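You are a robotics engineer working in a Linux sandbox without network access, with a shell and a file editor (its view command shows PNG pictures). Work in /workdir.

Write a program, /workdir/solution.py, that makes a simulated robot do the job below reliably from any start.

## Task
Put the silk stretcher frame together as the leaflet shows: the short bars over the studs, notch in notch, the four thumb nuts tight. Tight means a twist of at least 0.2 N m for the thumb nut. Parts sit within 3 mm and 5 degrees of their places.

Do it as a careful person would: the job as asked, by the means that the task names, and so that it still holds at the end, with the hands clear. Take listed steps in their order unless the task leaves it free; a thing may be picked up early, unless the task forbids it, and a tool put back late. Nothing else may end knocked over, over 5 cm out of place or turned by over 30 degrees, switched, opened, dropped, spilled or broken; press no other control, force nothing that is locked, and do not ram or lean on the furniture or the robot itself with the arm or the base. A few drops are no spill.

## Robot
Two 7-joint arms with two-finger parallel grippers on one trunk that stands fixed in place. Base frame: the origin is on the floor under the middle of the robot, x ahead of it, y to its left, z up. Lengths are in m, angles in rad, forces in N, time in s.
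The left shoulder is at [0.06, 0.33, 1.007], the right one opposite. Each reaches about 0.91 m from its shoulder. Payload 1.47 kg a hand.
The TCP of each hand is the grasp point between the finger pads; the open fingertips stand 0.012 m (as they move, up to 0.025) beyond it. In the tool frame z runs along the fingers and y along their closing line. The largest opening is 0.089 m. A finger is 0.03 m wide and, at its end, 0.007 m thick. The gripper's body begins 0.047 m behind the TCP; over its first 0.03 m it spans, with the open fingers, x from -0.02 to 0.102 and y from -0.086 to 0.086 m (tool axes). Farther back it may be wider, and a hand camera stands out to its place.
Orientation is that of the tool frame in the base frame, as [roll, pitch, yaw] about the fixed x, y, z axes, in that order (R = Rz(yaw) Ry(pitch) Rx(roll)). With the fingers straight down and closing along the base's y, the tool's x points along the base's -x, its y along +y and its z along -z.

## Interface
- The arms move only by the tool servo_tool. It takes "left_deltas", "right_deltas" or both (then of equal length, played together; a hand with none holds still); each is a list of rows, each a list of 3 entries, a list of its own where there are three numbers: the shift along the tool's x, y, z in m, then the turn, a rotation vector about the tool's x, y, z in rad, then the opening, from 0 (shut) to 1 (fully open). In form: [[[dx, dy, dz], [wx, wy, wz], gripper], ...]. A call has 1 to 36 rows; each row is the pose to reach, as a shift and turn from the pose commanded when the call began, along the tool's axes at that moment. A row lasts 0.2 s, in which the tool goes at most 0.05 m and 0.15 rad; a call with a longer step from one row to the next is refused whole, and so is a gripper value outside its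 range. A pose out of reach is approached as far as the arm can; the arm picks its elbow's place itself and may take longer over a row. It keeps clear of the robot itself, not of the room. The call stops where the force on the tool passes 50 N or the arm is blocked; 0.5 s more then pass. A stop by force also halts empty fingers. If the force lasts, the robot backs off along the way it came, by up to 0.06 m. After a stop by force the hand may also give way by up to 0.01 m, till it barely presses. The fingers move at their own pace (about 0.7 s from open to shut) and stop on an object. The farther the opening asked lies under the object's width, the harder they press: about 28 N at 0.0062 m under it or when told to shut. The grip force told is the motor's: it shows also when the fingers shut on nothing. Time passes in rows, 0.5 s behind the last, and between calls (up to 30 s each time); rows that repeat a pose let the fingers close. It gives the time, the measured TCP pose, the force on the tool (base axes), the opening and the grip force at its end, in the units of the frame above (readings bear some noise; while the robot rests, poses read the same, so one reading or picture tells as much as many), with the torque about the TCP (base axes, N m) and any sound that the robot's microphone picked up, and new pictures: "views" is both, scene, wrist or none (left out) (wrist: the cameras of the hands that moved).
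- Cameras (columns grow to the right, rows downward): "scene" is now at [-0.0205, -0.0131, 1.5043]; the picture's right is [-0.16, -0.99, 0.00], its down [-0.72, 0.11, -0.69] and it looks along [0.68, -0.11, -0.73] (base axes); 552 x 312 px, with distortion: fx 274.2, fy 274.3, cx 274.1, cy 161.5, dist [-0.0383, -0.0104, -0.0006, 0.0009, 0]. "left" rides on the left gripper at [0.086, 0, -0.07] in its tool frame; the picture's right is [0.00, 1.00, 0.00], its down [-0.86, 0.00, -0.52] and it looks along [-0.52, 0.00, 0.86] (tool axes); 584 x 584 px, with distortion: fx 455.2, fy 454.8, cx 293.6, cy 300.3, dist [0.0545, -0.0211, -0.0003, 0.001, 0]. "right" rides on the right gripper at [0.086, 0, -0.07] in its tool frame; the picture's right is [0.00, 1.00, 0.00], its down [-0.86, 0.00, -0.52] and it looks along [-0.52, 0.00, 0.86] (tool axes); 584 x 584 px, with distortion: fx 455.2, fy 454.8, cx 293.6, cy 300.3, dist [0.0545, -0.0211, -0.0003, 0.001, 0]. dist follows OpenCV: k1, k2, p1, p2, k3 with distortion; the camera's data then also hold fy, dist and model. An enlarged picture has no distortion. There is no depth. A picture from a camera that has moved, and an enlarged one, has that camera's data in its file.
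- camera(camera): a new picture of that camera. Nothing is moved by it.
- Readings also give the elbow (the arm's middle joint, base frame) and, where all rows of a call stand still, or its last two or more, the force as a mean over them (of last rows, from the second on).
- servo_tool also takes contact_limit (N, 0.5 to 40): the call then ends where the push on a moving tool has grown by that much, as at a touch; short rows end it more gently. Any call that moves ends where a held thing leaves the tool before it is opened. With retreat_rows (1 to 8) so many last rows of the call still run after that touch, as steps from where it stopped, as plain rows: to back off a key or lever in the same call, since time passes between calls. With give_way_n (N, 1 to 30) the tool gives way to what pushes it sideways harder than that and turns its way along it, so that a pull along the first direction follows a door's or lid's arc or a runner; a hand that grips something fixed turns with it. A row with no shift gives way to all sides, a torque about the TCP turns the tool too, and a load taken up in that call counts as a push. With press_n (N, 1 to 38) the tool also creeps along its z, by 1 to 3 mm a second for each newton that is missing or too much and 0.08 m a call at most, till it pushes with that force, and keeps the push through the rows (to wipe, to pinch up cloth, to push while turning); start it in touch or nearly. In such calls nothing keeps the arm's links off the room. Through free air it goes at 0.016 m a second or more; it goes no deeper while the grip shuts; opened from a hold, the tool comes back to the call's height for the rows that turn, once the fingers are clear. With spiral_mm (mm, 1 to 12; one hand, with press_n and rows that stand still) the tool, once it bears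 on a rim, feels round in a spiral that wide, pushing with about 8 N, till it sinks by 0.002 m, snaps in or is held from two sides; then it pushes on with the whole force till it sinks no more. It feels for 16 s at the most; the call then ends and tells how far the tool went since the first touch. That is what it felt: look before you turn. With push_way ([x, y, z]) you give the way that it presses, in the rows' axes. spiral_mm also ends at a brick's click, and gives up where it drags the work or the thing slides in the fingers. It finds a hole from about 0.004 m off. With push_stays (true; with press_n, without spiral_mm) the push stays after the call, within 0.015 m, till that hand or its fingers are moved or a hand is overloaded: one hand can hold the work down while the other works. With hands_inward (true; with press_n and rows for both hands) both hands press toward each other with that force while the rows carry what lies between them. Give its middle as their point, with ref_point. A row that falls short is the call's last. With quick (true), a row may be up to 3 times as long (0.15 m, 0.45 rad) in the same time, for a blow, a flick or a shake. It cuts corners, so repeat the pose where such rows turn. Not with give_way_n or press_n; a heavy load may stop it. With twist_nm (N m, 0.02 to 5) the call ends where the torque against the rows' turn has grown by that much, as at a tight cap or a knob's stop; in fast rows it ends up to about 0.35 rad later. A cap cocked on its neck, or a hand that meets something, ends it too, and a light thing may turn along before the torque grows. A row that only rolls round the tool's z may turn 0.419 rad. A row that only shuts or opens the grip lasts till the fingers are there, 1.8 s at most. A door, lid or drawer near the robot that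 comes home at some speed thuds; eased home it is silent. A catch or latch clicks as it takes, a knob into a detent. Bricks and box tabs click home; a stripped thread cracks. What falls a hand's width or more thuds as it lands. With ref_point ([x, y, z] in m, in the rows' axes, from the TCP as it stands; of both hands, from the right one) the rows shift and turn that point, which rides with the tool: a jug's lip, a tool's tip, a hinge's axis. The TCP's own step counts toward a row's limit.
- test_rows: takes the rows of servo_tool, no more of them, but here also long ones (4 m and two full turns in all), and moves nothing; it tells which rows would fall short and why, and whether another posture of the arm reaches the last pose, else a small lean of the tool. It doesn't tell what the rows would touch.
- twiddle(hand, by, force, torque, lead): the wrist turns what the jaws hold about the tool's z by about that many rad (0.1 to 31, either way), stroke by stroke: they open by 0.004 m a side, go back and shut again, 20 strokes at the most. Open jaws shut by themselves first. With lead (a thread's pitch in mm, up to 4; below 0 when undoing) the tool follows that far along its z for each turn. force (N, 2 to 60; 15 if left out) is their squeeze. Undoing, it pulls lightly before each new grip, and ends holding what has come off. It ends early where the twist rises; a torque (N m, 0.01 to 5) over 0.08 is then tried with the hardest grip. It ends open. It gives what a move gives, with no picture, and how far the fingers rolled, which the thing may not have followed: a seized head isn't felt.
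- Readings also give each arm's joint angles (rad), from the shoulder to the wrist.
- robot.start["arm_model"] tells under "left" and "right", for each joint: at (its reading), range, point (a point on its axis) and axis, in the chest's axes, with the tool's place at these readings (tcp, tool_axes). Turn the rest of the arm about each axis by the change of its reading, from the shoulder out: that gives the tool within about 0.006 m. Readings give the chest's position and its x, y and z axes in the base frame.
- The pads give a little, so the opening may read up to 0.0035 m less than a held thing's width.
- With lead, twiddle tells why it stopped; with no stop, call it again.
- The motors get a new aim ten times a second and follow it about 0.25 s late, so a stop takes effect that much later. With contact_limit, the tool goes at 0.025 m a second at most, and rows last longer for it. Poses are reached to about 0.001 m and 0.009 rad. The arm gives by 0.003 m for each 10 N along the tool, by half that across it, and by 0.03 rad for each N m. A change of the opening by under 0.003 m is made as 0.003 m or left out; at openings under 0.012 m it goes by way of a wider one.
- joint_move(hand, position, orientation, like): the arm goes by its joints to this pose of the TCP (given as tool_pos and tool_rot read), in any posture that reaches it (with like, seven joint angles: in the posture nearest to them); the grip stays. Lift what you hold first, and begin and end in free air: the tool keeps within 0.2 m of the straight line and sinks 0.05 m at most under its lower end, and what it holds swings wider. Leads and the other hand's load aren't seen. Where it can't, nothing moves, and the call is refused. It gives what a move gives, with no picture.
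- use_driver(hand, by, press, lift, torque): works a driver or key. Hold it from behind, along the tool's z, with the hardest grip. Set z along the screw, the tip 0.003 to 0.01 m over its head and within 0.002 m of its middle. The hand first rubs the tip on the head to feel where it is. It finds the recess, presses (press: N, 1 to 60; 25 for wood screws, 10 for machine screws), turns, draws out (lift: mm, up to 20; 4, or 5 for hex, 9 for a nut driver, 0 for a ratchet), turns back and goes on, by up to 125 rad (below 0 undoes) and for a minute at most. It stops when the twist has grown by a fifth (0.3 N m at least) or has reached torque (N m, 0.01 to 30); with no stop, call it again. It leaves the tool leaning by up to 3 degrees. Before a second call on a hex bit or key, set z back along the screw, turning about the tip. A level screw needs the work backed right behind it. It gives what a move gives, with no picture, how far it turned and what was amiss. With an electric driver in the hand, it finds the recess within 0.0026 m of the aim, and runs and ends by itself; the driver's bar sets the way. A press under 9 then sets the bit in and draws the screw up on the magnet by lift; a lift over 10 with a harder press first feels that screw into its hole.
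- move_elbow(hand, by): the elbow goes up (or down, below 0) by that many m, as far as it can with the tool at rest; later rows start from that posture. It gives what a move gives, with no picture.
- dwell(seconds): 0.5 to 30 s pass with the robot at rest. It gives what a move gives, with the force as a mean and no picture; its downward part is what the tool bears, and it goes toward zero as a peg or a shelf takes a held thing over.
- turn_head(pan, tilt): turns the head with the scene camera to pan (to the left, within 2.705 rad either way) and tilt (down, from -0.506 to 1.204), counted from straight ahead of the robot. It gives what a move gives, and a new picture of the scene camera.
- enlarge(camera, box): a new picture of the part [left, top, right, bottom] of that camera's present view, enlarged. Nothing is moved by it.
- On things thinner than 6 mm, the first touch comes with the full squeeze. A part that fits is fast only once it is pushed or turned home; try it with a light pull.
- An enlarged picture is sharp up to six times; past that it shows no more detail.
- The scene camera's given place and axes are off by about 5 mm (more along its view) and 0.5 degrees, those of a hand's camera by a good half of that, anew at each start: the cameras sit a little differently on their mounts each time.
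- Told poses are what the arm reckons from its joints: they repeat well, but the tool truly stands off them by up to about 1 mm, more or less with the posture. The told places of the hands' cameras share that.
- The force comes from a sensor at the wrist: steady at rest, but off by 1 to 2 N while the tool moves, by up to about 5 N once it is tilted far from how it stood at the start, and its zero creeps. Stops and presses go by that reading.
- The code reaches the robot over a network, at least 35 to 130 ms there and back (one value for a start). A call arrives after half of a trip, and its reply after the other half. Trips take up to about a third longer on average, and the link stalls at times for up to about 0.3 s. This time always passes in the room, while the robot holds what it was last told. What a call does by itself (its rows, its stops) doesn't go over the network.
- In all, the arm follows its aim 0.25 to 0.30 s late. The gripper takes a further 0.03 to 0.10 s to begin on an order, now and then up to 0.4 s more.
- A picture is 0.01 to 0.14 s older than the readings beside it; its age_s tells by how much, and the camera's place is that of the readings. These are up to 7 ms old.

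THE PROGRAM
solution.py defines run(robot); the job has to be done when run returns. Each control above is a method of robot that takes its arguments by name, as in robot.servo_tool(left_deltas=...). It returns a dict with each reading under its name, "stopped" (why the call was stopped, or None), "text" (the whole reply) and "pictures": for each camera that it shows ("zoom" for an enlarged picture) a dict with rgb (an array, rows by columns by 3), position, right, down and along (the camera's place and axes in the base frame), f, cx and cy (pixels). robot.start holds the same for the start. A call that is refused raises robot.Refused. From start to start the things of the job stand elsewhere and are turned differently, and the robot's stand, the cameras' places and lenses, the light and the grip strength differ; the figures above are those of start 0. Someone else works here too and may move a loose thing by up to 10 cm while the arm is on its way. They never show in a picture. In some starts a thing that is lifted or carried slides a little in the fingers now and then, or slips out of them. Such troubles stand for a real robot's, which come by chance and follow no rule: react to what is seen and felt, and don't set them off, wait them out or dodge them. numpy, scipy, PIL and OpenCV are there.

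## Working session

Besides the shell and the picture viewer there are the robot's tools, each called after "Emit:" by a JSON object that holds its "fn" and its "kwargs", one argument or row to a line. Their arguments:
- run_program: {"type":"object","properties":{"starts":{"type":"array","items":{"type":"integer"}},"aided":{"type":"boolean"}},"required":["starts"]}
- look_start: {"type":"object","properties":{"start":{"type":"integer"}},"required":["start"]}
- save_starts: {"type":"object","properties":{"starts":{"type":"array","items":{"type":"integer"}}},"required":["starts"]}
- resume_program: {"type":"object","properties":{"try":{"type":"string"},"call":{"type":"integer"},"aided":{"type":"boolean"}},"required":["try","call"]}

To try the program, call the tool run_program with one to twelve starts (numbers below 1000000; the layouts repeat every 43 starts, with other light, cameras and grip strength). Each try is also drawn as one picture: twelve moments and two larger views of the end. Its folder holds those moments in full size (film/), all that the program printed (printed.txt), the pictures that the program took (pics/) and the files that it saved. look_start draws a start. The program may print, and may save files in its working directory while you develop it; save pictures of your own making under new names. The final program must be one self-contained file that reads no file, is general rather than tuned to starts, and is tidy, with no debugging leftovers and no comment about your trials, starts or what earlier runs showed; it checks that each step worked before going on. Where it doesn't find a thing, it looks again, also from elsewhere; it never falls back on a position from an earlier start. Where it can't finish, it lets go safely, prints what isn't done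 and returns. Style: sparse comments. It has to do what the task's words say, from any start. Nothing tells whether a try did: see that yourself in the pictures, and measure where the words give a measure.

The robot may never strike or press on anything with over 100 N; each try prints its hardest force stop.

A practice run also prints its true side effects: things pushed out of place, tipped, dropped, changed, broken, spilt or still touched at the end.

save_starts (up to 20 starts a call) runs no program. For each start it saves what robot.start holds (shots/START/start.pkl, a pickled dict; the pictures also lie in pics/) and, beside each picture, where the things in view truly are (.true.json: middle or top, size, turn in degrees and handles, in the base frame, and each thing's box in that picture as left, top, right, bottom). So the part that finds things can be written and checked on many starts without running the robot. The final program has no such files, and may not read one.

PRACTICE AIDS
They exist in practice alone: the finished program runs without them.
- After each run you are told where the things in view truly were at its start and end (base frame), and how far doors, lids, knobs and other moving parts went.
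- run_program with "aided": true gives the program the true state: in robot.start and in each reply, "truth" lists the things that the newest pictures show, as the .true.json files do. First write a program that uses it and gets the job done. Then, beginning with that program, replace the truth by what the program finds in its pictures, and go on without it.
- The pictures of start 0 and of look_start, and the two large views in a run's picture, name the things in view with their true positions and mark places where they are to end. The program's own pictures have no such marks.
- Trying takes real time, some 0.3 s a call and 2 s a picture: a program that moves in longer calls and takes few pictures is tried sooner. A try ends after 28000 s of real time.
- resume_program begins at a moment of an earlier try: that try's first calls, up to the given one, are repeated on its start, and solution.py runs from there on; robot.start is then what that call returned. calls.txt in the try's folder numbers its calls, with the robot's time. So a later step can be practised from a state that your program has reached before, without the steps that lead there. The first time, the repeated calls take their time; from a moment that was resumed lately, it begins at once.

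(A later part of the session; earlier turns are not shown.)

Emit:
{"fn": "run_program", "kwargs": {
  "starts": [0],
  "aided": true
}}

```text
start 0: the program ran to its end; ended at 20 s after 17 calls; force stops 0; side effects: none; picture: runs/005_start0/film.png
truly, at the start (base frame, m): long frame bar middle [0.602, -0.151, 0.914], turned 89.0 degrees; long frame bar middle [0.54, -0.13, 0.914], turned -85.0 degrees; short frame bar middle [0.45, 0.046, 0.909], turned 99.0 degrees; short frame bar middle [0.573, -0.389, 0.909], turned -11.0 degrees; thumb nut middle [0.474, -0.163, 0.907], turned -163.0 degrees; thumb nut middle [0.577, -0.462, 0.907], turned -180.0 degrees; thumb nut middle [0.414, -0.169, 0.907], turned 41.0 degrees; thumb nut middle [0.458, -0.314, 0.907], turned -18.0 degrees
truly, at the end (base frame, m): long frame bar middle [0.602, -0.151, 0.914], turned 89.0 degrees; long frame bar middle [0.54, -0.13, 0.914], turned -85.0 degrees; short frame bar middle [0.45, 0.046, 0.909], turned 99.0 degrees; thumb nut middle [0.474, -0.163, 0.907], turned -163.0 degrees; thumb nut middle [0.414, -0.169, 0.907], turned 41.0 degrees
left to [0.4  0.35 1.2 ] err mm [-0.7  0.7  0.1] rot [-0.0036 -0.002  -0.0016] F [ 0.  -0.4  0.1] w 0.0888 None t 2.2
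right to [ 0.5773 -0.13    1.1295] err mm [-64.845  -27.      24.0471] rot [-0.0014 -0.13    0.0013] F [0.2 0.3 0.4] w 0.0888 None t 4.5
time_s: 4.5
left_tool_pos: [0.3996, 0.3502, 1.1999]
left_tool_rot: [3.141, 0.002, 3.14]
left_force: [-0.2, 0.2, 0.2]
left_torque: [-0.03, -0.02, 0.0]
left_width: 0.0888
left_grip_force: 0.0
left_joint angles: [0.408, -0.391, -0.325, 1.721, -0.126, 1.791, -3.063]
left_elbow: [0.0059, 0.3709, 1.297]
right_tool_pos: [0.5125, -0.157, 1.1535]
right_tool_rot: [-3.14, -0.415, -3.141]
right_force: [0.2, 0.3, 0.4]
right_torque: [-0.04, 0.01, 0.0]
right_width: 0.0888
right_grip_force: 0.1
right_joint angles: [0.468, 0.768, -0.768, 0.398, 0.679, 2.468, -2.918]
right_elbow: [0.2819, -0.258, 1.1912]
right hand out of reach, approached as far as the arm can: row 7 (row 7: the arm is stretched; short by 0.035 m and 0.07 rad)
right joints allow a turn about the tool's z of: [5.934, -0.175]
chest position: [0.0001, 0.0, 1.007]
chest axes: [[1.0, 0.0, 0.0], [0.0, 1.0, 0.0], [0.0, 0.0, 1.0]]
head pan, tilt: [-0.159, 0.812]
right to [ 0.5873 -0.2446  1.0095] err mm [-0.9329 -0.3376 -0.692 ] rot [ 0.0014  0.001  -0.0012] F [ 0.4  0.3 -0.2] w 0.0888 None t 6.8
right to [ 0.5324 -0.2446  1.015 ] err mm [0.9771 0.4624 0.3   ] rot [-0.0016 -0.      0.0016] F [ 0.1 -0.2 -0.4] w 0.0888 None t 8.5
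right to [ 0.4689 -0.2446  1.0042] err mm [-0.0655  0.3624  0.3622] rot [ 0.0005 -0.001  -0.0033] F [ 0.  -0.1 -0.1] w 0.0888 None t 10.2
right to [ 0.3928 -0.163   0.9972] err mm [-0.7426 -0.5    -0.5378] rot [-0.0014 -0.003   0.0028] F [-0.1 -0.1  0.1] w 0.0888 None t 11.6
right to [ 0.5113 -0.163   1.0025] err mm [ 0.59   0.1   -0.692] rot [0.0005 0.005  0.0013] F [ 0.1 -0.1  0.2] w 0.0888 None t 14.2
right to [0.4873 0.046  1.0545] err mm [  4.6754 -38.6     -7.5757] rot [ 0.0031 -0.004  -0.0013] F [ 0.  -0.1  1.5] w 0.0888 None t 16.1
right to [0.4771 0.1102 1.0045] err mm [ 11.3583 -90.4997  35.308 ] rot [ 0.0014 -0.004  -0.0024] F [0.5 0.6 0.1] w 0.0888 None t 17.0
right to [0.3587 0.1102 0.9992] err mm [0.3256 0.5003 0.7622] rot [0.0058 0.003  0.0027] F [-0.4 -0.3 -0.3] w 0.0888 None t 19.7
```

```bash
cd /workdir && cat > dev/mont.py <<'EOF'
import sys, cv2, numpy as np
out, cols, size = sys.argv[1], int(sys.argv[2]), int(sys.argv[3])
ims=[]
for f in sys.argv[4:]:
    im=cv2.imread(f); h,w=im.shape[:2]; s=size/max(h,w)
    im=cv2.resize(im,(int(w*s),int(h*s)),interpolation=cv2.INTER_AREA)
    cv2.putText(im,f.split('/')[-1][:-4],(4,16),0,0.5,(0,0,255),1)
    ims.append(im)
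H=max(i.shape[0] for i in ims)
ims=[cv2.copyMakeBorder(i,0,H-i.shape[0],0,size-i.shape[1],0) for i in ims]
while len(ims)%cols: ims.append(np.zeros_like(ims[0]))
cv2.imwrite(out,np.vstack([np.hstack(ims[i:i+cols]) for i in range(0,len(ims),cols)]))
EOF
ls runs/005_start0/pics/*.png; P=runs/005_start0/pics; python3 dev/mont.py dev/m.png 3 584 $(ls $P/*.png | sed -n 5,13p)
```

```text
runs/005_start0/pics/000_left.png
runs/005_start0/pics/000_right.png
runs/005_start0/pics/000_scene.png
runs/005_start0/pics/002_right.png
runs/005_start0/pics/003_right.png
runs/005_start0/pics/005_zoom.png
runs/005_start0/pics/006_right.png
runs/005_start0/pics/007_zoom.png
runs/005_start0/pics/008_right.png
runs/005_start0/pics/009_zoom.png
runs/005_start0/pics/010_right.png
runs/005_start0/pics/011_zoom.png
runs/005_start0/pics/012_right.png
runs/005_start0/pics/014_zoom.png
runs/005_start0/pics/015_right.png
runs/005_start0/pics/016_right.png
runs/005_start0/pics/017_zoom.png
runs/005_start0/pics/018_right.png
runs/005_start0/pics/020_zoom.png
```

View /workdir/dev/m.png

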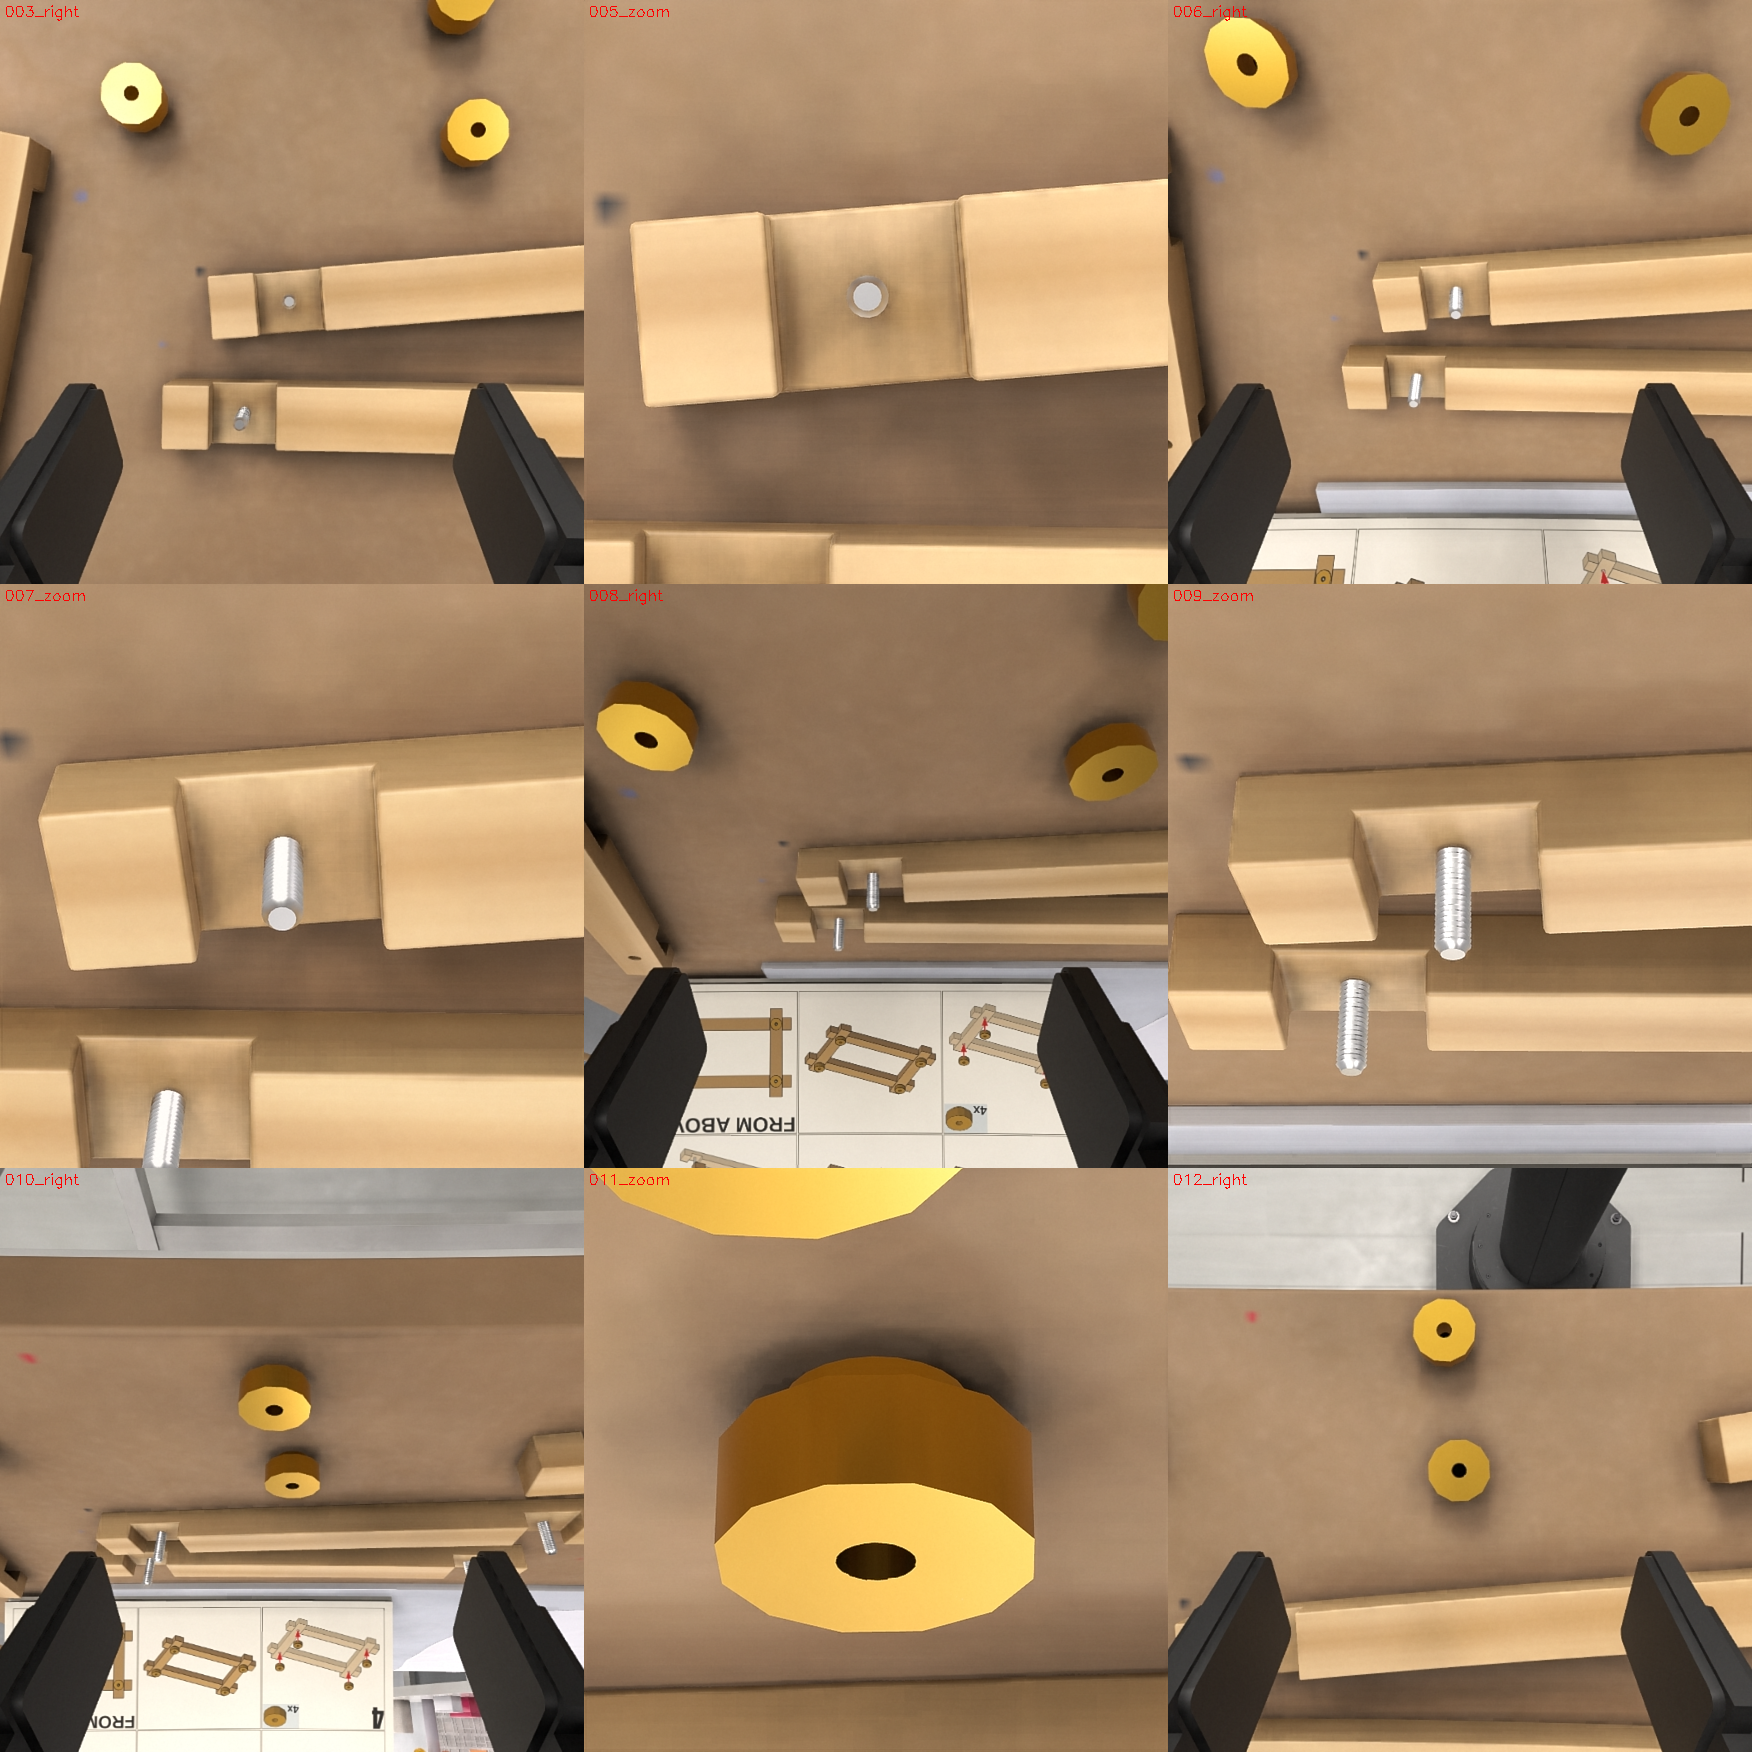

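```bash
cd /workdir && P=runs/005_start0/pics; python3 dev/mont.py dev/m.png 2 584 $P/014_zoom.png $P/015_right.png $P/018_right.png $P/020_zoom.png
cat > dev/cam.py <<'EOF'
import json, numpy as np, cv2
def load(path):
    d=json.load(open(path[:-4]+'.json'))
    d={k:(np.array(v) if isinstance(v,list) else v) for k,v in d.items()}
    d['rgb']=cv2.imread(path)[:,:,::-1].copy()
    return d
def ray(c,uv):
    uv=np.atleast_2d(np.array(uv,float))
    K=np.array([[c['f'],0,c['cx']],[0,c.get('fy',c['f']),c['cy']],[0,0,1]])
    n=cv2.undistortPoints(uv[:,None],K,np.array(c.get('dist',np.zeros(5)),float))[:,0]
    d=n[:,:1]*c['right']+n[:,1:]*c['down']+c['along']
    return d/np.linalg.norm(d,axis=1,keepdims=True)
def onz(c,uv,z):
    d=ray(c,uv); return c['position']+d*((z-c['position'][2])/d[:,2:])
def tri(obs):
    A=np.zeros((3,3));b=np.zeros(3)
    for c,uv in obs:
        d=ray(c,uv)[0];M=np.eye(3)-np.outer(d,d);A+=M;b+=M@c['position']
    return np.linalg.solve(A,b)
EOF
cat > dev/t1.py <<'EOF'
import sys; sys.path.insert(0,'dev')
from cam import *
np.set_printoptions(precision=4,suppress=True)
P='runs/005_start0/pics/'
a,b,c=[load(P+f) for f in ('005_zoom.png','007_zoom.png','009_zoom.png')]
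print('stud tip',tri([(a,(283,296)),(b,(282,334)),(c,(285,370))]))
print('top corner end near',tri([(a,(47,223)),(b,(39,232)),(c,(61,280))]))
print('top corner end far',tri([(a,(62,406)),(b,(71,385)),(c,(97,360))]))
print('notch top corner near',tri([(a,(374,197)),(b,(379,207)),(c,(372,266))]))
print('notch floor corner near',tri([(a,(370,201)),(b,(374,182)),(c,(369,219))]))
print('foot corner',tri([(b,(57,181)),(c,(70,193))]))
print(onz(a,[(47,223),(62,406),(184,212),(195,396),(374,197),(389,380)],0.918))
print(onz(a,[(262,296),(304,296),(269,296),(297,296)],0.928))
n=load(P+'011_zoom.png'); m=load(P+'014_zoom.png')
print(onz(n,[(131,376),(450,372),(252,393),(332,393),(292,393)],0.915))
EOF
python3 dev/t1.py
```

```text
stud tip [ 0.549  -0.2473  0.9279]
top corner end near [ 0.5382 -0.2822  0.9174]
top corner end far [ 0.565  -0.28    0.9176]
notch top corner near [ 0.5344 -0.2338  0.9173]
notch floor corner near [ 0.5345 -0.234   0.9087]
foot corner [ 0.5386 -0.2824  0.9006]
[[ 0.5382 -0.2818  0.918 ]
 [ 0.565  -0.2797  0.918 ]
 [ 0.5366 -0.2617  0.918 ]
 [ 0.5636 -0.2602  0.918 ]
 [ 0.5344 -0.2339  0.918 ]
 [ 0.5613 -0.2317  0.918 ]]
[[ 0.5489 -0.2501  0.928 ]
 [ 0.5489 -0.2442  0.928 ]
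 [ 0.5489 -0.2491  0.928 ]
 [ 0.5489 -0.2452  0.928 ]]
[[ 0.4717 -0.1778  0.915 ]
 [ 0.471  -0.1521  0.915 ]
 [ 0.4746 -0.1681  0.915 ]
 [ 0.4746 -0.1616  0.915 ]
 [ 0.4746 -0.1648  0.915 ]]
```

View /workdir/dev/m.png

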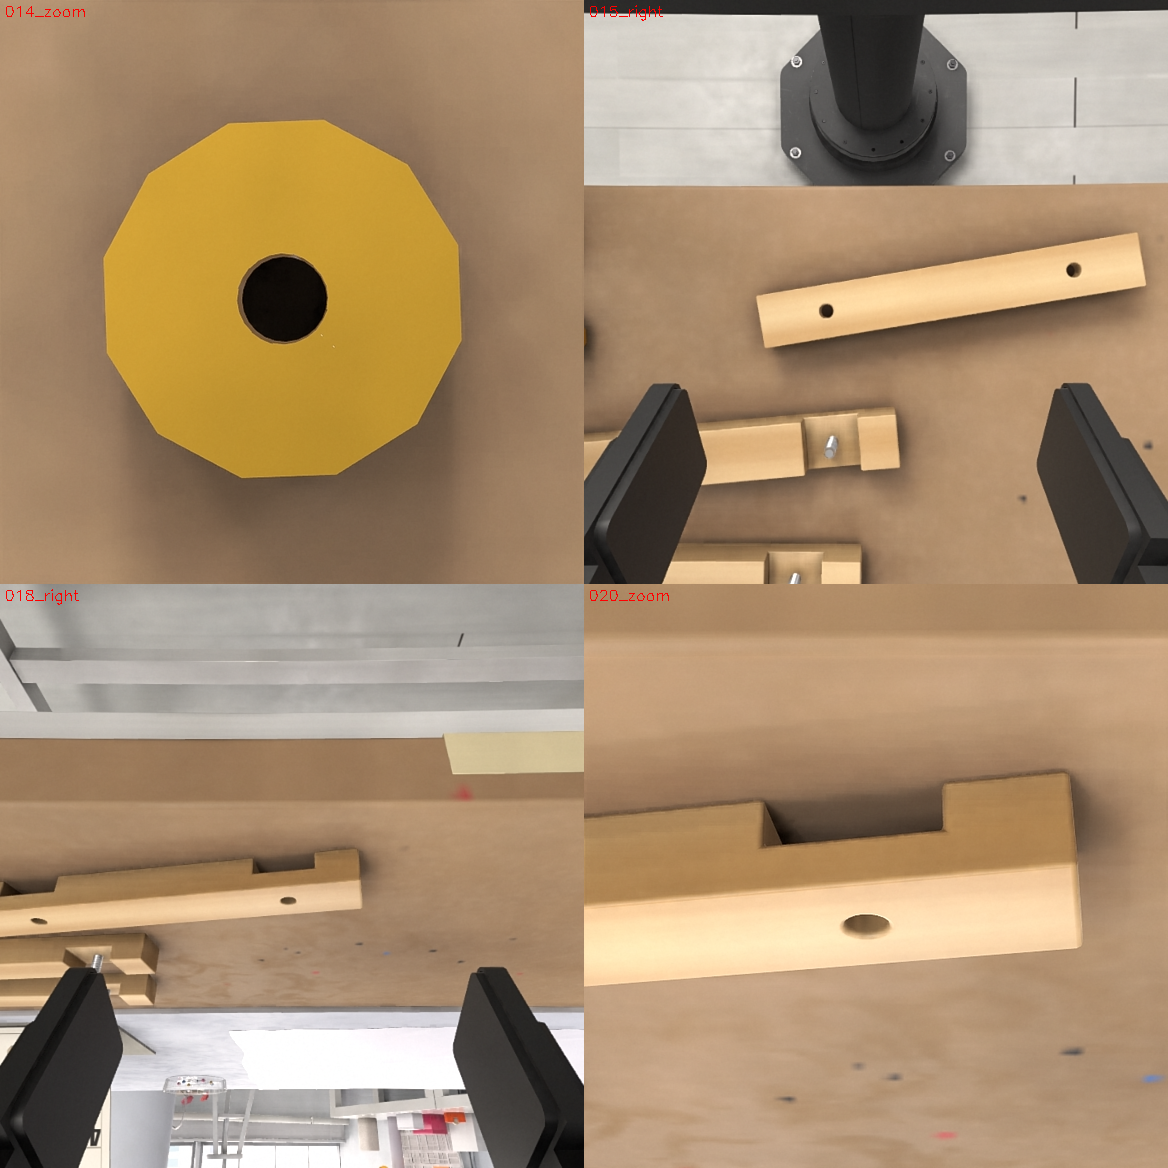

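```bash
cd /workdir && cat > dev/t1.py <<'EOF'
import sys; sys.path.insert(0,'dev')
from cam import *
np.set_printoptions(precision=4,suppress=True)
P='runs/005_start0/pics/'
m=load(P+'014_zoom.png')
q=onz(m,[(238,299),(328,299),(105,305),(460,295)],0.915);print(q,np.linalg.norm(q[0]-q[1]),np.linalg.norm(q[2]-q[3]))
s=load(P+'015_right.png')
q=onz(s,[(242,311),(490,270),(172.5,295),(181,348),(553,233),(561,286)],0.918);print(q,np.linalg.norm(q[0]-q[1]),np.linalg.norm(q[2]-q[3]),np.linalg.norm(q[2]-q[4]))
z=load(P+'020_zoom.png')
q=onz(z,[(259,343),(306,341)],0.918);print(q,np.linalg.norm(q[0]-q[1]))
q=onz(z,[(179,217),(360,200),(484,188)],0.900);print(q,np.linalg.norm(q[0]-q[1]),np.linalg.norm(q[2]-q[1]))
import pickle
for k in (0,1,5,33):
    d=pickle.load(open(f'shots/{k}/start.pkl','rb'))
    print(k,d['left_joint angles'],d['right_joint angles'],d['right_tool_pos'],d['right_tool_rot'])
    for c in ('left','right','scene'):
        p=d['pictures'][c]; print('   ',c,p['f'],p['cx'],p['cy'],p['dist'],p['rgb'].shape,p['position'])
for k in range(43):
    d=pickle.load(open(f'shots/{k}/start.pkl','rb'))
    print(k,d['left_tool_pos'],d['left_tool_rot'],d['left_joint angles'],'|',d['right_tool_pos'],d['right_tool_rot'],d['right_joint angles'])
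EOF
python3 dev/t1.py
```

```text
[[ 0.4744 -0.1678  0.915 ]
 [ 0.4744 -0.1613  0.915 ]
 [ 0.4748 -0.1774  0.915 ]
 [ 0.4741 -0.1518  0.915 ]] 0.006499043558759615 0.025645208724990938
[[ 0.4598 -0.019   0.918 ]
 [ 0.4393  0.1071  0.918 ]
 [ 0.4515 -0.0543  0.918 ]
 [ 0.4785 -0.0501  0.918 ]
 [ 0.4208  0.1383  0.918 ]
 [ 0.4476  0.1423  0.918 ]] 0.12774901208574269 0.027382164408702392 0.1950075871031288
[[0.4396 0.1044 0.918 ]
 [0.439  0.112  0.918 ]] 0.007613466372778209
[[0.4299 0.0915 0.9   ]
 [0.4253 0.1206 0.9   ]
 [0.4221 0.14   0.9   ]] 0.029506585250330734 0.01961457978662518
0 [0.599, -0.124, 0.073, 1.543, 0.009, 1.721, -2.471] [1.182, -0.648, -0.415, 1.737, -0.271, 1.997, -2.41] [0.3072, -0.2433, 1.2322] [3.141, 0.0, 3.14]
    left 455.2 293.6 300.3 [ 0.0545 -0.0211 -0.0003  0.001   0.    ] (584, 584, 3) [0.2997 0.0662 1.2559]
    right 455.2 293.6 300.3 [ 0.0545 -0.0211 -0.0003  0.001   0.    ] (584, 584, 3) [ 0.2206 -0.2437  1.3019]
    scene 274.2 274.1 161.5 [-0.0383 -0.0104 -0.0006  0.0009  0.    ] (312, 552, 3) [-0.0205 -0.0131  1.5043]
1 [0.803, -0.298, -0.199, 1.567, -0.061, 1.868, -2.546] [1.187, -0.389, -0.459, 1.646, -0.176, 1.843, -2.429] [0.3574, -0.1606, 1.2151] [-3.141, 0.0, 3.14]
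    left 455.2 293.6 300.3 [ 0.0545 -0.0211 -0.0003  0.001   0.    ] (584, 584, 3) [0.274  0.1543 1.2997]
    right 455.2 293.6 300.3 [ 0.0545 -0.0211 -0.0003  0.001   0.    ] (584, 584, 3) [ 0.2711 -0.1613  1.2846]
    scene 272.6 274.1 161.5 [-0.0383 -0.0104 -0.0006  0.0009  0.    ] (312, 552, 3) [-0.0169 -0.0043  1.5091]
5 [0.949, -0.384, -0.305, 1.689, -0.117, 1.819, -2.506] [1.375, -0.438, -0.56, 1.55, -0.248, 1.958, -2.381] [0.3478, -0.1796, 1.2435] [-3.14, 0.0, -3.14]
    left 455.2 293.6 300.3 [ 0.0545 -0.0211 -0.0003  0.001   0.    ] (584, 584, 3) [0.2684 0.1661 1.2795]
    right 455.2 293.6 300.3 [ 0.0545 -0.0211 -0.0003  0.001   0.    ] (584, 584, 3) [ 0.2607 -0.1798  1.313 ]
    scene 259.4 274.1 161.5 [-0.0383 -0.0104 -0.0006  0.0009  0.    ] (312, 552, 3) [-0.0409 -0.0359  1.4889]
33 [0.702, -0.15, -0.028, 1.602, -0.003, 1.689, -2.466] [-0.41, -0.244, -0.386, 1.747, -0.091, 1.623, 2.353] [0.3167, -0.6376, 1.1507] [3.141, 0.0, 3.14]
    left 455.2 293.6 300.3 [ 0.0545 -0.0211 -0.0003  0.001   0.    ] (584, 584, 3) [0.2981 0.0718 1.2455]
    right 455.2 293.6 300.3 [ 0.0545 -0.0211 -0.0003  0.001   0.    ] (584, 584, 3) [ 0.2309 -0.6371  1.2205]
    scene 280.7 274.1 161.5 [-0.0383 -0.0104 -0.0006  0.0009  0.    ] (312, 552, 3) [-0.0175 -0.0125  1.5094]
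0 [0.3859, 0.0664, 1.1859] [-3.141, 0.0, 3.14] [0.599, -0.124, 0.073, 1.543, 0.009, 1.721, -2.471] | [0.3072, -0.2433, 1.2322] [3.141, 0.0, 3.14] [1.182, -0.648, -0.415, 1.737, -0.271, 1.997, -2.41]
1 [0.3599, 0.154, 1.2296] [3.141, 0.0, 3.142] [0.803, -0.298, -0.199, 1.567, -0.061, 1.868, -2.546] | [0.3574, -0.1606, 1.2151] [-3.141, 0.0, 3.14] [1.187, -0.389, -0.459, 1.646, -0.176, 1.843, -2.429]
2 [0.3244, 0.2194, 1.1616] [-3.141, 0.0, 3.141] [1.023, -0.648, -0.368, 1.993, -0.223, 1.758, -2.459] | [0.3798, -0.0951, 1.2164] [-3.141, 0.0, -3.141] [0.613, -0.152, 0.017, 1.477, 0.002, 1.817, -2.512]
3 [0.3686, 0.1312, 1.1475] [3.142, 0.0, 3.141] [1.047, -0.367, -0.36, 1.859, -0.127, 1.627, -2.44] | [0.3437, -0.1881, 1.1615] [3.141, 0.0, -3.142] [1.175, -0.567, -0.452, 1.927, -0.241, 1.731, -2.396]
4 [0.3631, 0.1482, 1.1391] [3.141, -0.002, -3.14] [1.021, -0.422, -0.354, 1.927, -0.143, 1.616, -2.449] | [0.3269, -0.2155, 1.167] [3.141, 0.0, 3.142] [1.194, -0.668, -0.454, 1.96, -0.283, 1.791, -2.375]
5 [0.3543, 0.1665, 1.2092] [3.142, 0.0, -3.141] [0.949, -0.384, -0.305, 1.689, -0.117, 1.819, -2.506] | [0.3478, -0.1796, 1.2435] [-3.14, 0.0, -3.14] [1.375, -0.438, -0.56, 1.55, -0.248, 1.958, -2.381]
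6 [0.3717, 0.1213, 1.1463] [3.14, -0.002, 3.14] [0.923, -0.325, -0.262, 1.84, -0.082, 1.618, -2.471] | [0.3719, -0.1228, 1.2433] [3.142, 0.0, -3.142] [0.785, -0.178, -0.162, 1.412, -0.03, 1.906, -2.525]
7 [0.3803, 0.3607, 1.1398] [3.14, 0.002, 3.14] [1.367, -0.946, -0.738, 1.946, -0.623, 1.922, -2.506] | [0.3844, -0.0769, 1.1781] [-3.141, 0.0, 3.14] [0.595, -0.159, 0.058, 1.602, 0.009, 1.698, -2.485]
8 [0.3772, 0.1043, 1.1404] [-3.141, 0.0, 3.14] [0.885, -0.278, -0.216, 1.822, -0.059, 1.592, -2.468] | [0.3465, -0.1823, 1.1735] [3.138, 0.0, 3.14] [1.218, -0.543, -0.475, 1.869, -0.241, 1.758, -2.382]
9 [0.3833, 0.0797, 1.2052] [3.141, 0.0, 3.142] [0.641, -0.129, 0.016, 1.489, 0.002, 1.782, -2.485] | [0.3434, -0.1881, 1.2137] [3.141, 0.0, -3.141] [1.155, -0.48, -0.433, 1.714, -0.204, 1.864, -2.435]
10 [0.352, 0.1709, 1.1732] [3.142, 0.0, 3.14] [1.066, -0.469, -0.384, 1.85, -0.173, 1.73, -2.45] | [0.3618, -0.1495, 1.1943] [3.141, 0.0, 3.141] [1.11, -0.375, -0.408, 1.714, -0.15, 1.773, -2.443]
11 [0.3641, 0.1449, 1.1613] [-3.142, 0.0, 3.14] [1.232, -0.428, -0.49, 1.834, -0.199, 1.686, -2.388] | [0.3508, -0.1733, 1.2424] [-3.141, 0.0, -3.141] [1.239, -0.386, -0.492, 1.543, -0.192, 1.937, -2.433]
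12 [0.3191, 0.0306, 1.1644] [3.142, 0.0, -3.142] [0.756, -0.227, 0.084, 1.71, 0.019, 1.658, -2.302] | [0.3254, -0.2182, 1.146] [-3.142, 0.002, 3.142] [1.183, -0.707, -0.456, 2.044, -0.297, 1.745, -2.368]
13 [0.3746, 0.1138, 1.141] [3.142, 0.0, -3.141] [0.937, -0.307, -0.267, 1.841, -0.08, 1.597, -2.461] | [0.358, -0.1594, 1.1814] [-3.14, 0.002, 3.141] [1.124, -0.428, -0.417, 1.789, -0.175, 1.745, -2.433]
14 [0.3789, 0.099, 1.1442] [-3.141, 0.0, 3.14] [0.864, -0.258, -0.195, 1.796, -0.051, 1.6, -2.468] | [0.3409, -0.1924, 1.2321] [3.141, 0.0, 3.141] [1.147, -0.457, -0.428, 1.639, -0.195, 1.916, -2.45]
15 [0.3485, 0.179, 1.2028] [3.14, 0.0, 3.14] [0.817, -0.419, -0.223, 1.747, -0.094, 1.803, -2.553] | [0.3821, -0.0842, 1.189] [-3.142, 0.0, 3.141] [0.681, -0.164, -0.024, 1.574, -0.005, 1.731, -2.485]
16 [0.3362, 0.1999, 1.1892] [-3.142, 0.0, 3.14] [1.033, -0.539, -0.365, 1.845, -0.188, 1.801, -2.471] | [0.3717, -0.1218, 1.2282] [3.14, 0.0, -3.141] [0.871, -0.211, -0.227, 1.491, -0.049, 1.855, -2.506]
17 [0.3857, 0.0698, 1.2033] [3.14, 0.002, -3.14] [0.63, -0.105, 0.04, 1.47, 0.002, 1.777, -2.468] | [0.3306, -0.2096, 1.1514] [-3.141, 0.002, 3.141] [1.194, -0.67, -0.461, 2.007, -0.284, 1.742, -2.37]
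18 [0.3502, 0.1747, 1.1462] [3.142, -0.002, 3.141] [1.309, -0.576, -0.538, 1.951, -0.284, 1.695, -2.33] | [0.3853, -0.0701, 1.2127] [-3.142, 0.0, 3.142] [0.592, -0.091, 0.075, 1.424, 0.007, 1.808, -2.473]
19 [0.4064, 0.2217, 1.1831] [3.142, -0.002, -3.142] [1.471, -0.525, -0.771, 1.712, -0.367, 1.808, -2.459] | [0.3755, -0.1113, 1.2258] [3.14, 0.0, 3.141] [0.805, -0.182, -0.164, 1.475, -0.03, 1.847, -2.506]
20 [0.3926, 0.2456, 1.2046] [3.142, 0.0, -3.141] [1.435, -0.565, -0.723, 1.672, -0.382, 1.892, -2.473] | [0.3838, -0.0761, 1.2138] [3.141, 0.0, 3.141] [0.63, -0.106, 0.031, 1.438, 0.002, 1.81, -2.478]
21 [0.3934, 0.2438, 1.1548] [-3.142, 0.0, 3.141] [1.318, -0.602, -0.684, 1.874, -0.374, 1.745, -2.484] | [0.386, -0.066, 1.1957] [3.141, -0.002, 3.14] [0.592, -0.106, 0.079, 1.492, 0.009, 1.756, -2.468]
22 [0.3153, 0.0562, 1.2294] [-3.142, 0.0, 3.14] [0.745, -0.206, 0.059, 1.487, 0.012, 1.859, -2.335] | [0.3071, -0.2432, 1.2054] [-3.142, 0.0, 3.141] [1.171, -0.702, -0.415, 1.855, -0.281, 1.93, -2.396]
23 [0.3538, 0.1679, 1.19] [3.141, 0.0, -3.141] [0.951, -0.419, -0.307, 1.775, -0.126, 1.765, -2.498] | [0.3792, -0.0972, 1.1867] [3.142, 0.002, -3.142] [0.787, -0.206, -0.131, 1.621, -0.028, 1.724, -2.485]
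24 [0.3678, 0.1368, 1.2159] [3.14, 0.0, -3.14] [1.138, -0.298, -0.431, 1.583, -0.127, 1.831, -2.449] | [0.341, -0.1921, 1.1674] [-3.14, -0.002, 3.141] [1.175, -0.572, -0.45, 1.911, -0.241, 1.752, -2.398]
25 [0.3484, 0.179, 1.2128] [-3.142, 0.0, -3.141] [0.935, -0.414, -0.302, 1.7, -0.124, 1.838, -2.517] | [0.3757, -0.11, 1.2321] [3.14, 0.0, -3.141] [0.695, -0.164, -0.073, 1.438, -0.01, 1.868, -2.522]
26 [0.3196, 0.2264, 1.2485] [-3.141, 0.0, -3.141] [1.342, -0.59, -0.494, 1.623, -0.3, 2.033, -2.356] | [0.3823, -0.0848, 1.1485] [-3.14, 0.002, -3.141] [0.742, -0.213, -0.075, 1.744, -0.017, 1.609, -2.475]
27 [0.3558, 0.163, 1.166] [3.141, 0.0, -3.141] [0.969, -0.436, -0.318, 1.861, -0.134, 1.696, -2.48] | [0.3783, -0.1007, 1.2126] [-3.14, 0.002, -3.141] [0.756, -0.175, -0.108, 1.51, -0.021, 1.805, -2.499]
28 [0.3682, 0.133, 1.1782] [3.142, 0.0, 3.14] [0.923, -0.325, -0.269, 1.744, -0.084, 1.71, -2.487] | [0.3301, -0.2113, 1.1812] [-3.141, 0.0, -3.141] [1.173, -0.623, -0.44, 1.895, -0.258, 1.815, -2.398]
29 [0.3118, 0.2368, 1.1934] [3.141, 0.0, 3.142] [1.18, -0.702, -0.426, 1.894, -0.284, 1.892, -2.388] | [0.3799, -0.094, 1.161] [3.141, 0.0, 3.142] [0.845, -0.229, -0.173, 1.719, -0.038, 1.648, -2.47]
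30 [0.3691, 0.2789, 1.1933] [-3.138, -0.002, -3.14] [1.395, -0.717, -0.66, 1.784, -0.442, 1.927, -2.436] | [0.3827, -0.0821, 1.1617] [3.142, 0.0, 3.14] [0.71, -0.192, -0.047, 1.684, -0.009, 1.649, -2.478]
31 [0.3448, 0.1855, 1.2241] [-3.141, 0.0, 3.142] [1.019, -0.428, -0.356, 1.663, -0.152, 1.88, -2.494] | [0.3516, -0.1729, 1.2351] [-3.141, 0.0, 3.141] [1.131, -0.38, -0.426, 1.58, -0.162, 1.908, -2.463]
32 [0.3515, 0.1725, 1.2153] [3.142, 0.0, -3.141] [0.951, -0.393, -0.309, 1.676, -0.12, 1.84, -2.51] | [0.3741, -0.1147, 1.2166] [-3.138, 0.0, 3.141] [0.803, -0.206, -0.162, 1.525, -0.037, 1.822, -2.506]
33 [0.3848, 0.0715, 1.1754] [-3.141, 0.0, 3.141] [0.702, -0.15, -0.028, 1.602, -0.003, 1.689, -2.466] | [0.3167, -0.6376, 1.1507] [3.141, 0.0, 3.14] [-0.41, -0.244, -0.386, 1.747, -0.091, 1.623, 2.353]
34 [0.3763, 0.1075, 1.2232] [3.14, 0.0, -3.142] [0.73, -0.175, -0.098, 1.477, -0.019, 1.84, -2.512] | [0.3536, -0.1702, 1.2343] [-3.14, 0.0, 3.138] [1.129, -0.37, -0.426, 1.576, -0.161, 1.902, -2.463]
35 [0.3138, 0.0649, 1.2467] [3.141, 0.0, 3.142] [0.74, -0.194, 0.054, 1.419, 0.01, 1.916, -2.346] | [0.3274, -0.2149, 1.1463] [3.142, 0.0, 3.141] [1.187, -0.693, -0.459, 2.035, -0.291, 1.74, -2.368]
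36 [0.343, 0.1894, 1.1696] [-3.141, 0.0, -3.141] [1.182, -0.564, -0.454, 1.899, -0.241, 1.754, -2.396] | [0.3741, -0.1154, 1.1628] [3.142, 0.0, 3.142] [0.915, -0.29, -0.248, 1.765, -0.07, 1.66, -2.473]
37 [0.3713, 0.1245, 1.2439] [-3.142, 0.0, 3.141] [0.803, -0.183, -0.178, 1.415, -0.035, 1.906, -2.525] | [0.3601, -0.1517, 1.2253] [3.142, 0.0, 3.141] [1.14, -0.333, -0.431, 1.58, -0.143, 1.864, -2.454]
38 [0.3536, 0.1688, 1.1742] [-3.142, 0.0, 3.141] [1.072, -0.461, -0.387, 1.84, -0.171, 1.731, -2.449] | [0.3645, -0.1428, 1.1729] [3.142, 0.0, -3.141] [1.089, -0.379, -0.393, 1.785, -0.143, 1.707, -2.438]
39 [0.3624, 0.1481, 1.2118] [3.141, 0.0, -3.142] [0.904, -0.319, -0.265, 1.635, -0.086, 1.813, -2.512] | [0.3544, -0.1665, 1.1948] [-3.14, 0.0, 3.141] [1.154, -0.436, -0.436, 1.747, -0.185, 1.792, -2.429]
40 [0.3656, 0.1405, 1.1713] [-3.142, 0.0, -3.141] [0.864, -0.351, -0.23, 1.791, -0.079, 1.691, -2.505] | [0.3492, -0.176, 1.2006] [3.14, 0.002, -3.14] [1.23, -0.48, -0.478, 1.745, -0.222, 1.82, -2.402]
41 [0.3648, 0.141, 1.1853] [-3.14, 0.002, 3.14] [0.78, -0.33, -0.168, 1.737, -0.054, 1.73, -2.531] | [0.3572, -0.1612, 1.2149] [3.141, -0.004, 3.141] [1.192, -0.389, -0.464, 1.644, -0.175, 1.847, -2.431]
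42 [0.3661, 0.1387, 1.1971] [3.141, 0.002, 3.138] [0.857, -0.311, -0.223, 1.679, -0.07, 1.765, -2.513] | [0.3362, -0.2006, 1.2211] [3.14, 0.0, -3.141] [1.222, -0.525, -0.463, 1.705, -0.239, 1.906, -2.407]
```

```bash
cd /workdir && python3 dev/mont.py dev/m.png 4 440 $(for s in 2 3 4 7 13 18 20 21 26 28 31 34; do cp shots/$s/pics/000_right.png /tmp/s$s.png; echo /tmp/s$s.png; done)
```

```text
(no output)
```

View /workdir/dev/m.png

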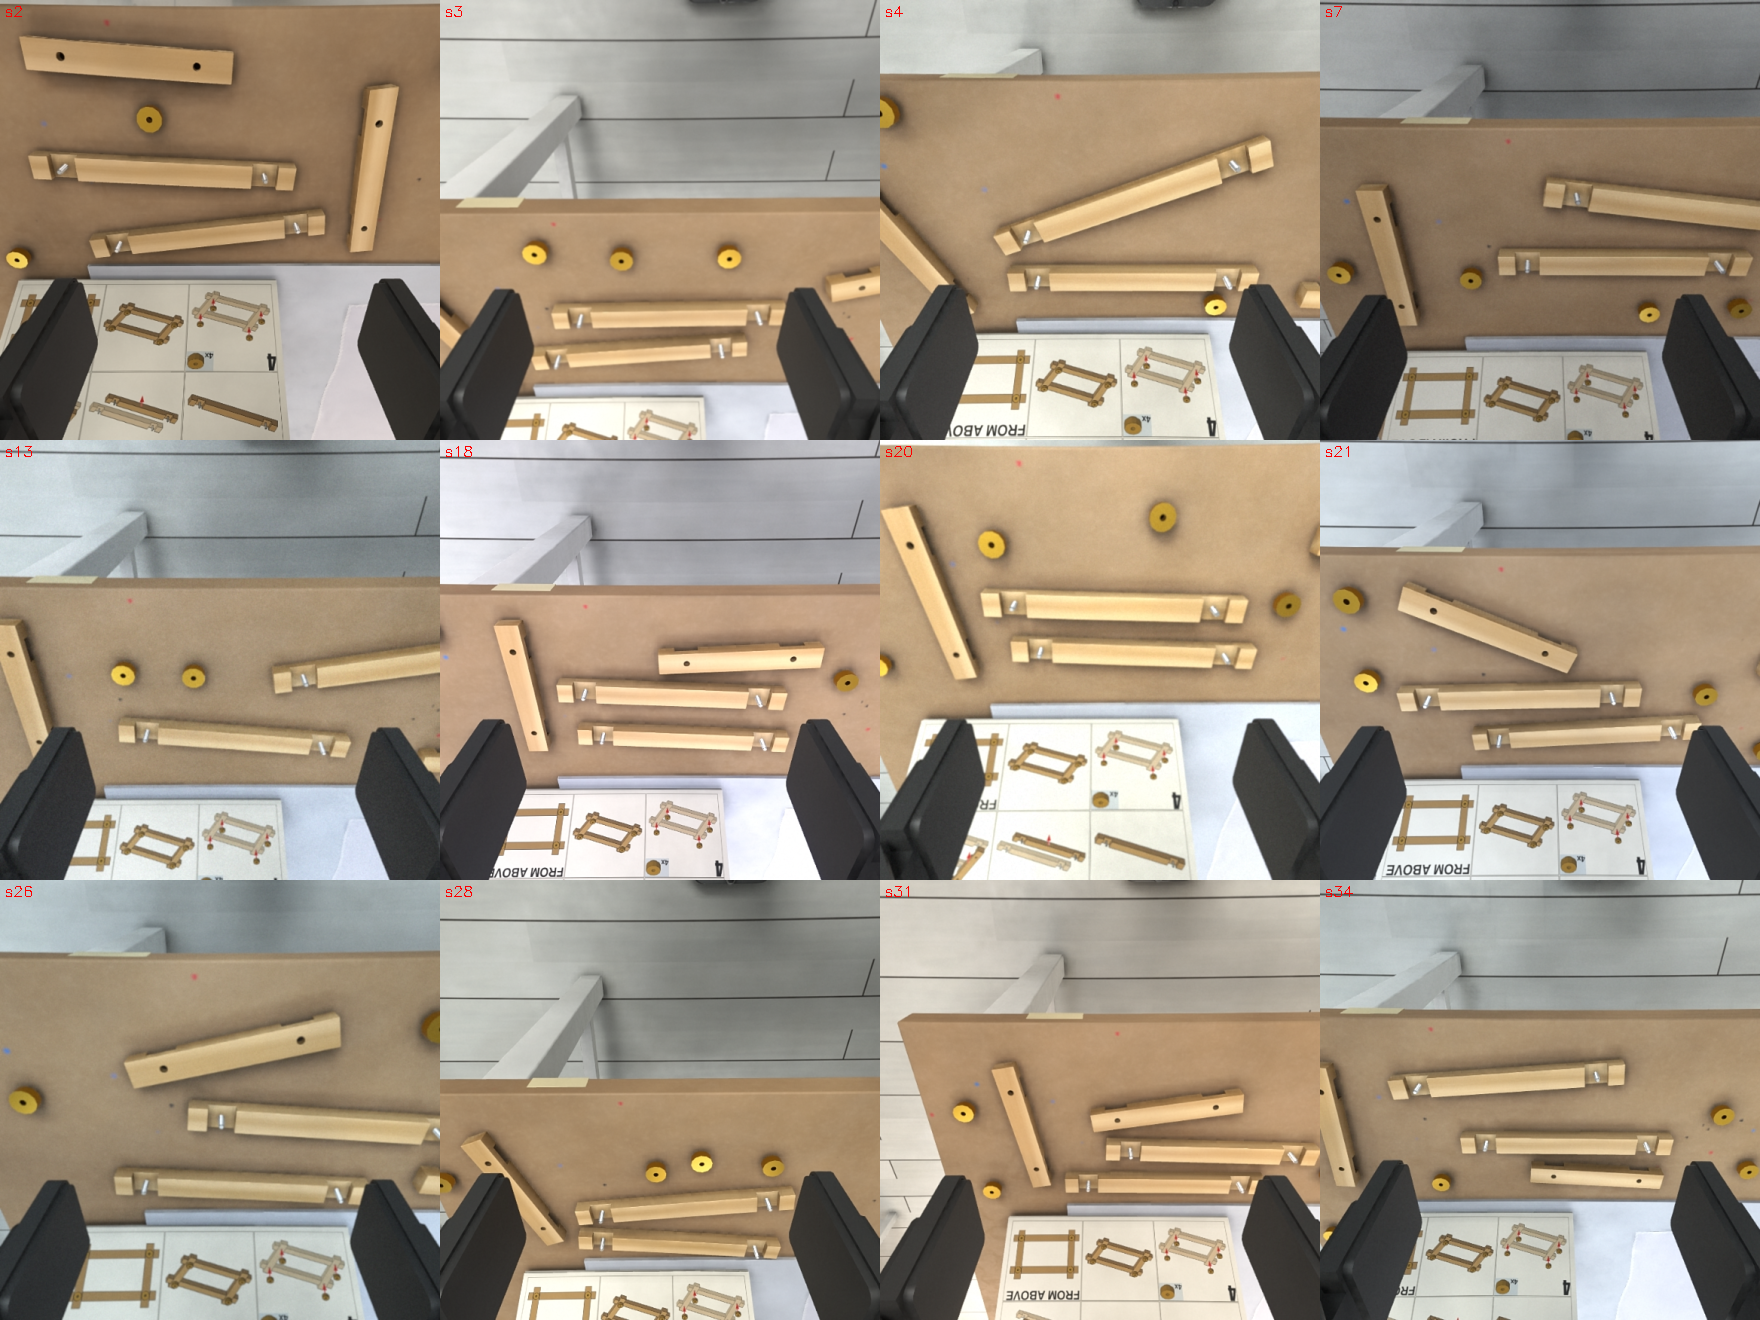

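```bash
cd /workdir && cat >> dev/cam.py <<'EOF'
def proj(c,P):
    d=np.asarray(P,float)-c['position']
    z=d@c['along']; x=d@c['right']/z; y=d@c['down']/z
    k1,k2,p1,p2,k3=c.get('dist',np.zeros(5))
    r2=np.minimum(x*x+y*y,3); g=1+r2*(k1+r2*(k2+r2*k3))
    u=x*g+2*p1*x*y+p2*(r2+2*x*x); v=y*g+p1*(r2+2*y*y)+2*p2*x*y
    return np.stack([c['f']*u+c['cx'],c.get('fy',c['f'])*v+c['cy']],-1),z
def ortho(c,z,x0,x1,y0,y1,res):
    X,Y=np.meshgrid(np.arange(x1,x0,-res),np.arange(y1,y0,-res),indexing='ij')
    uv,d=proj(c,np.stack([X,Y,np.full_like(X,z)],-1))
    uv[d<0.01]=-1
    return cv2.remap(c['rgb'],uv.astype(np.float32),None,cv2.INTER_LINEAR)
EOF
cat > dev/t1.py <<'EOF'
import sys,pickle; sys.path.insert(0,'dev')
from cam import *
rows=[]
for k in (2,3,0,34):
    d=pickle.load(open(f'shots/{k}/start.pkl','rb'))
    ims=[]
    for c in ('scene','right'):
        o=ortho(d['pictures'][c],0.9,0.2,0.9,-0.7,0.7,0.002)
        for x in np.arange(0.2,0.9,0.1):
            r=int(round((0.9-x)/0.002)); o[min(r,len(o)-1),::4]=(255,0,0); cv2.putText(o,'%.1f'%x,(0,r),0,0.4,(255,0,0))
        for y in np.arange(-0.6,0.7,0.1):
            r=int(round((0.7-y)/0.002)); o[::4,r]=(255,0,0); cv2.putText(o,'%.1f'%y,(r,12),0,0.4,(255,0,0))
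        ims.append(o)
    rows.append(np.hstack(ims))
cv2.imwrite('dev/m.png',np.vstack(rows)[:,:,::-1])
EOF
python3 dev/t1.py
```

```text
(no output)
```

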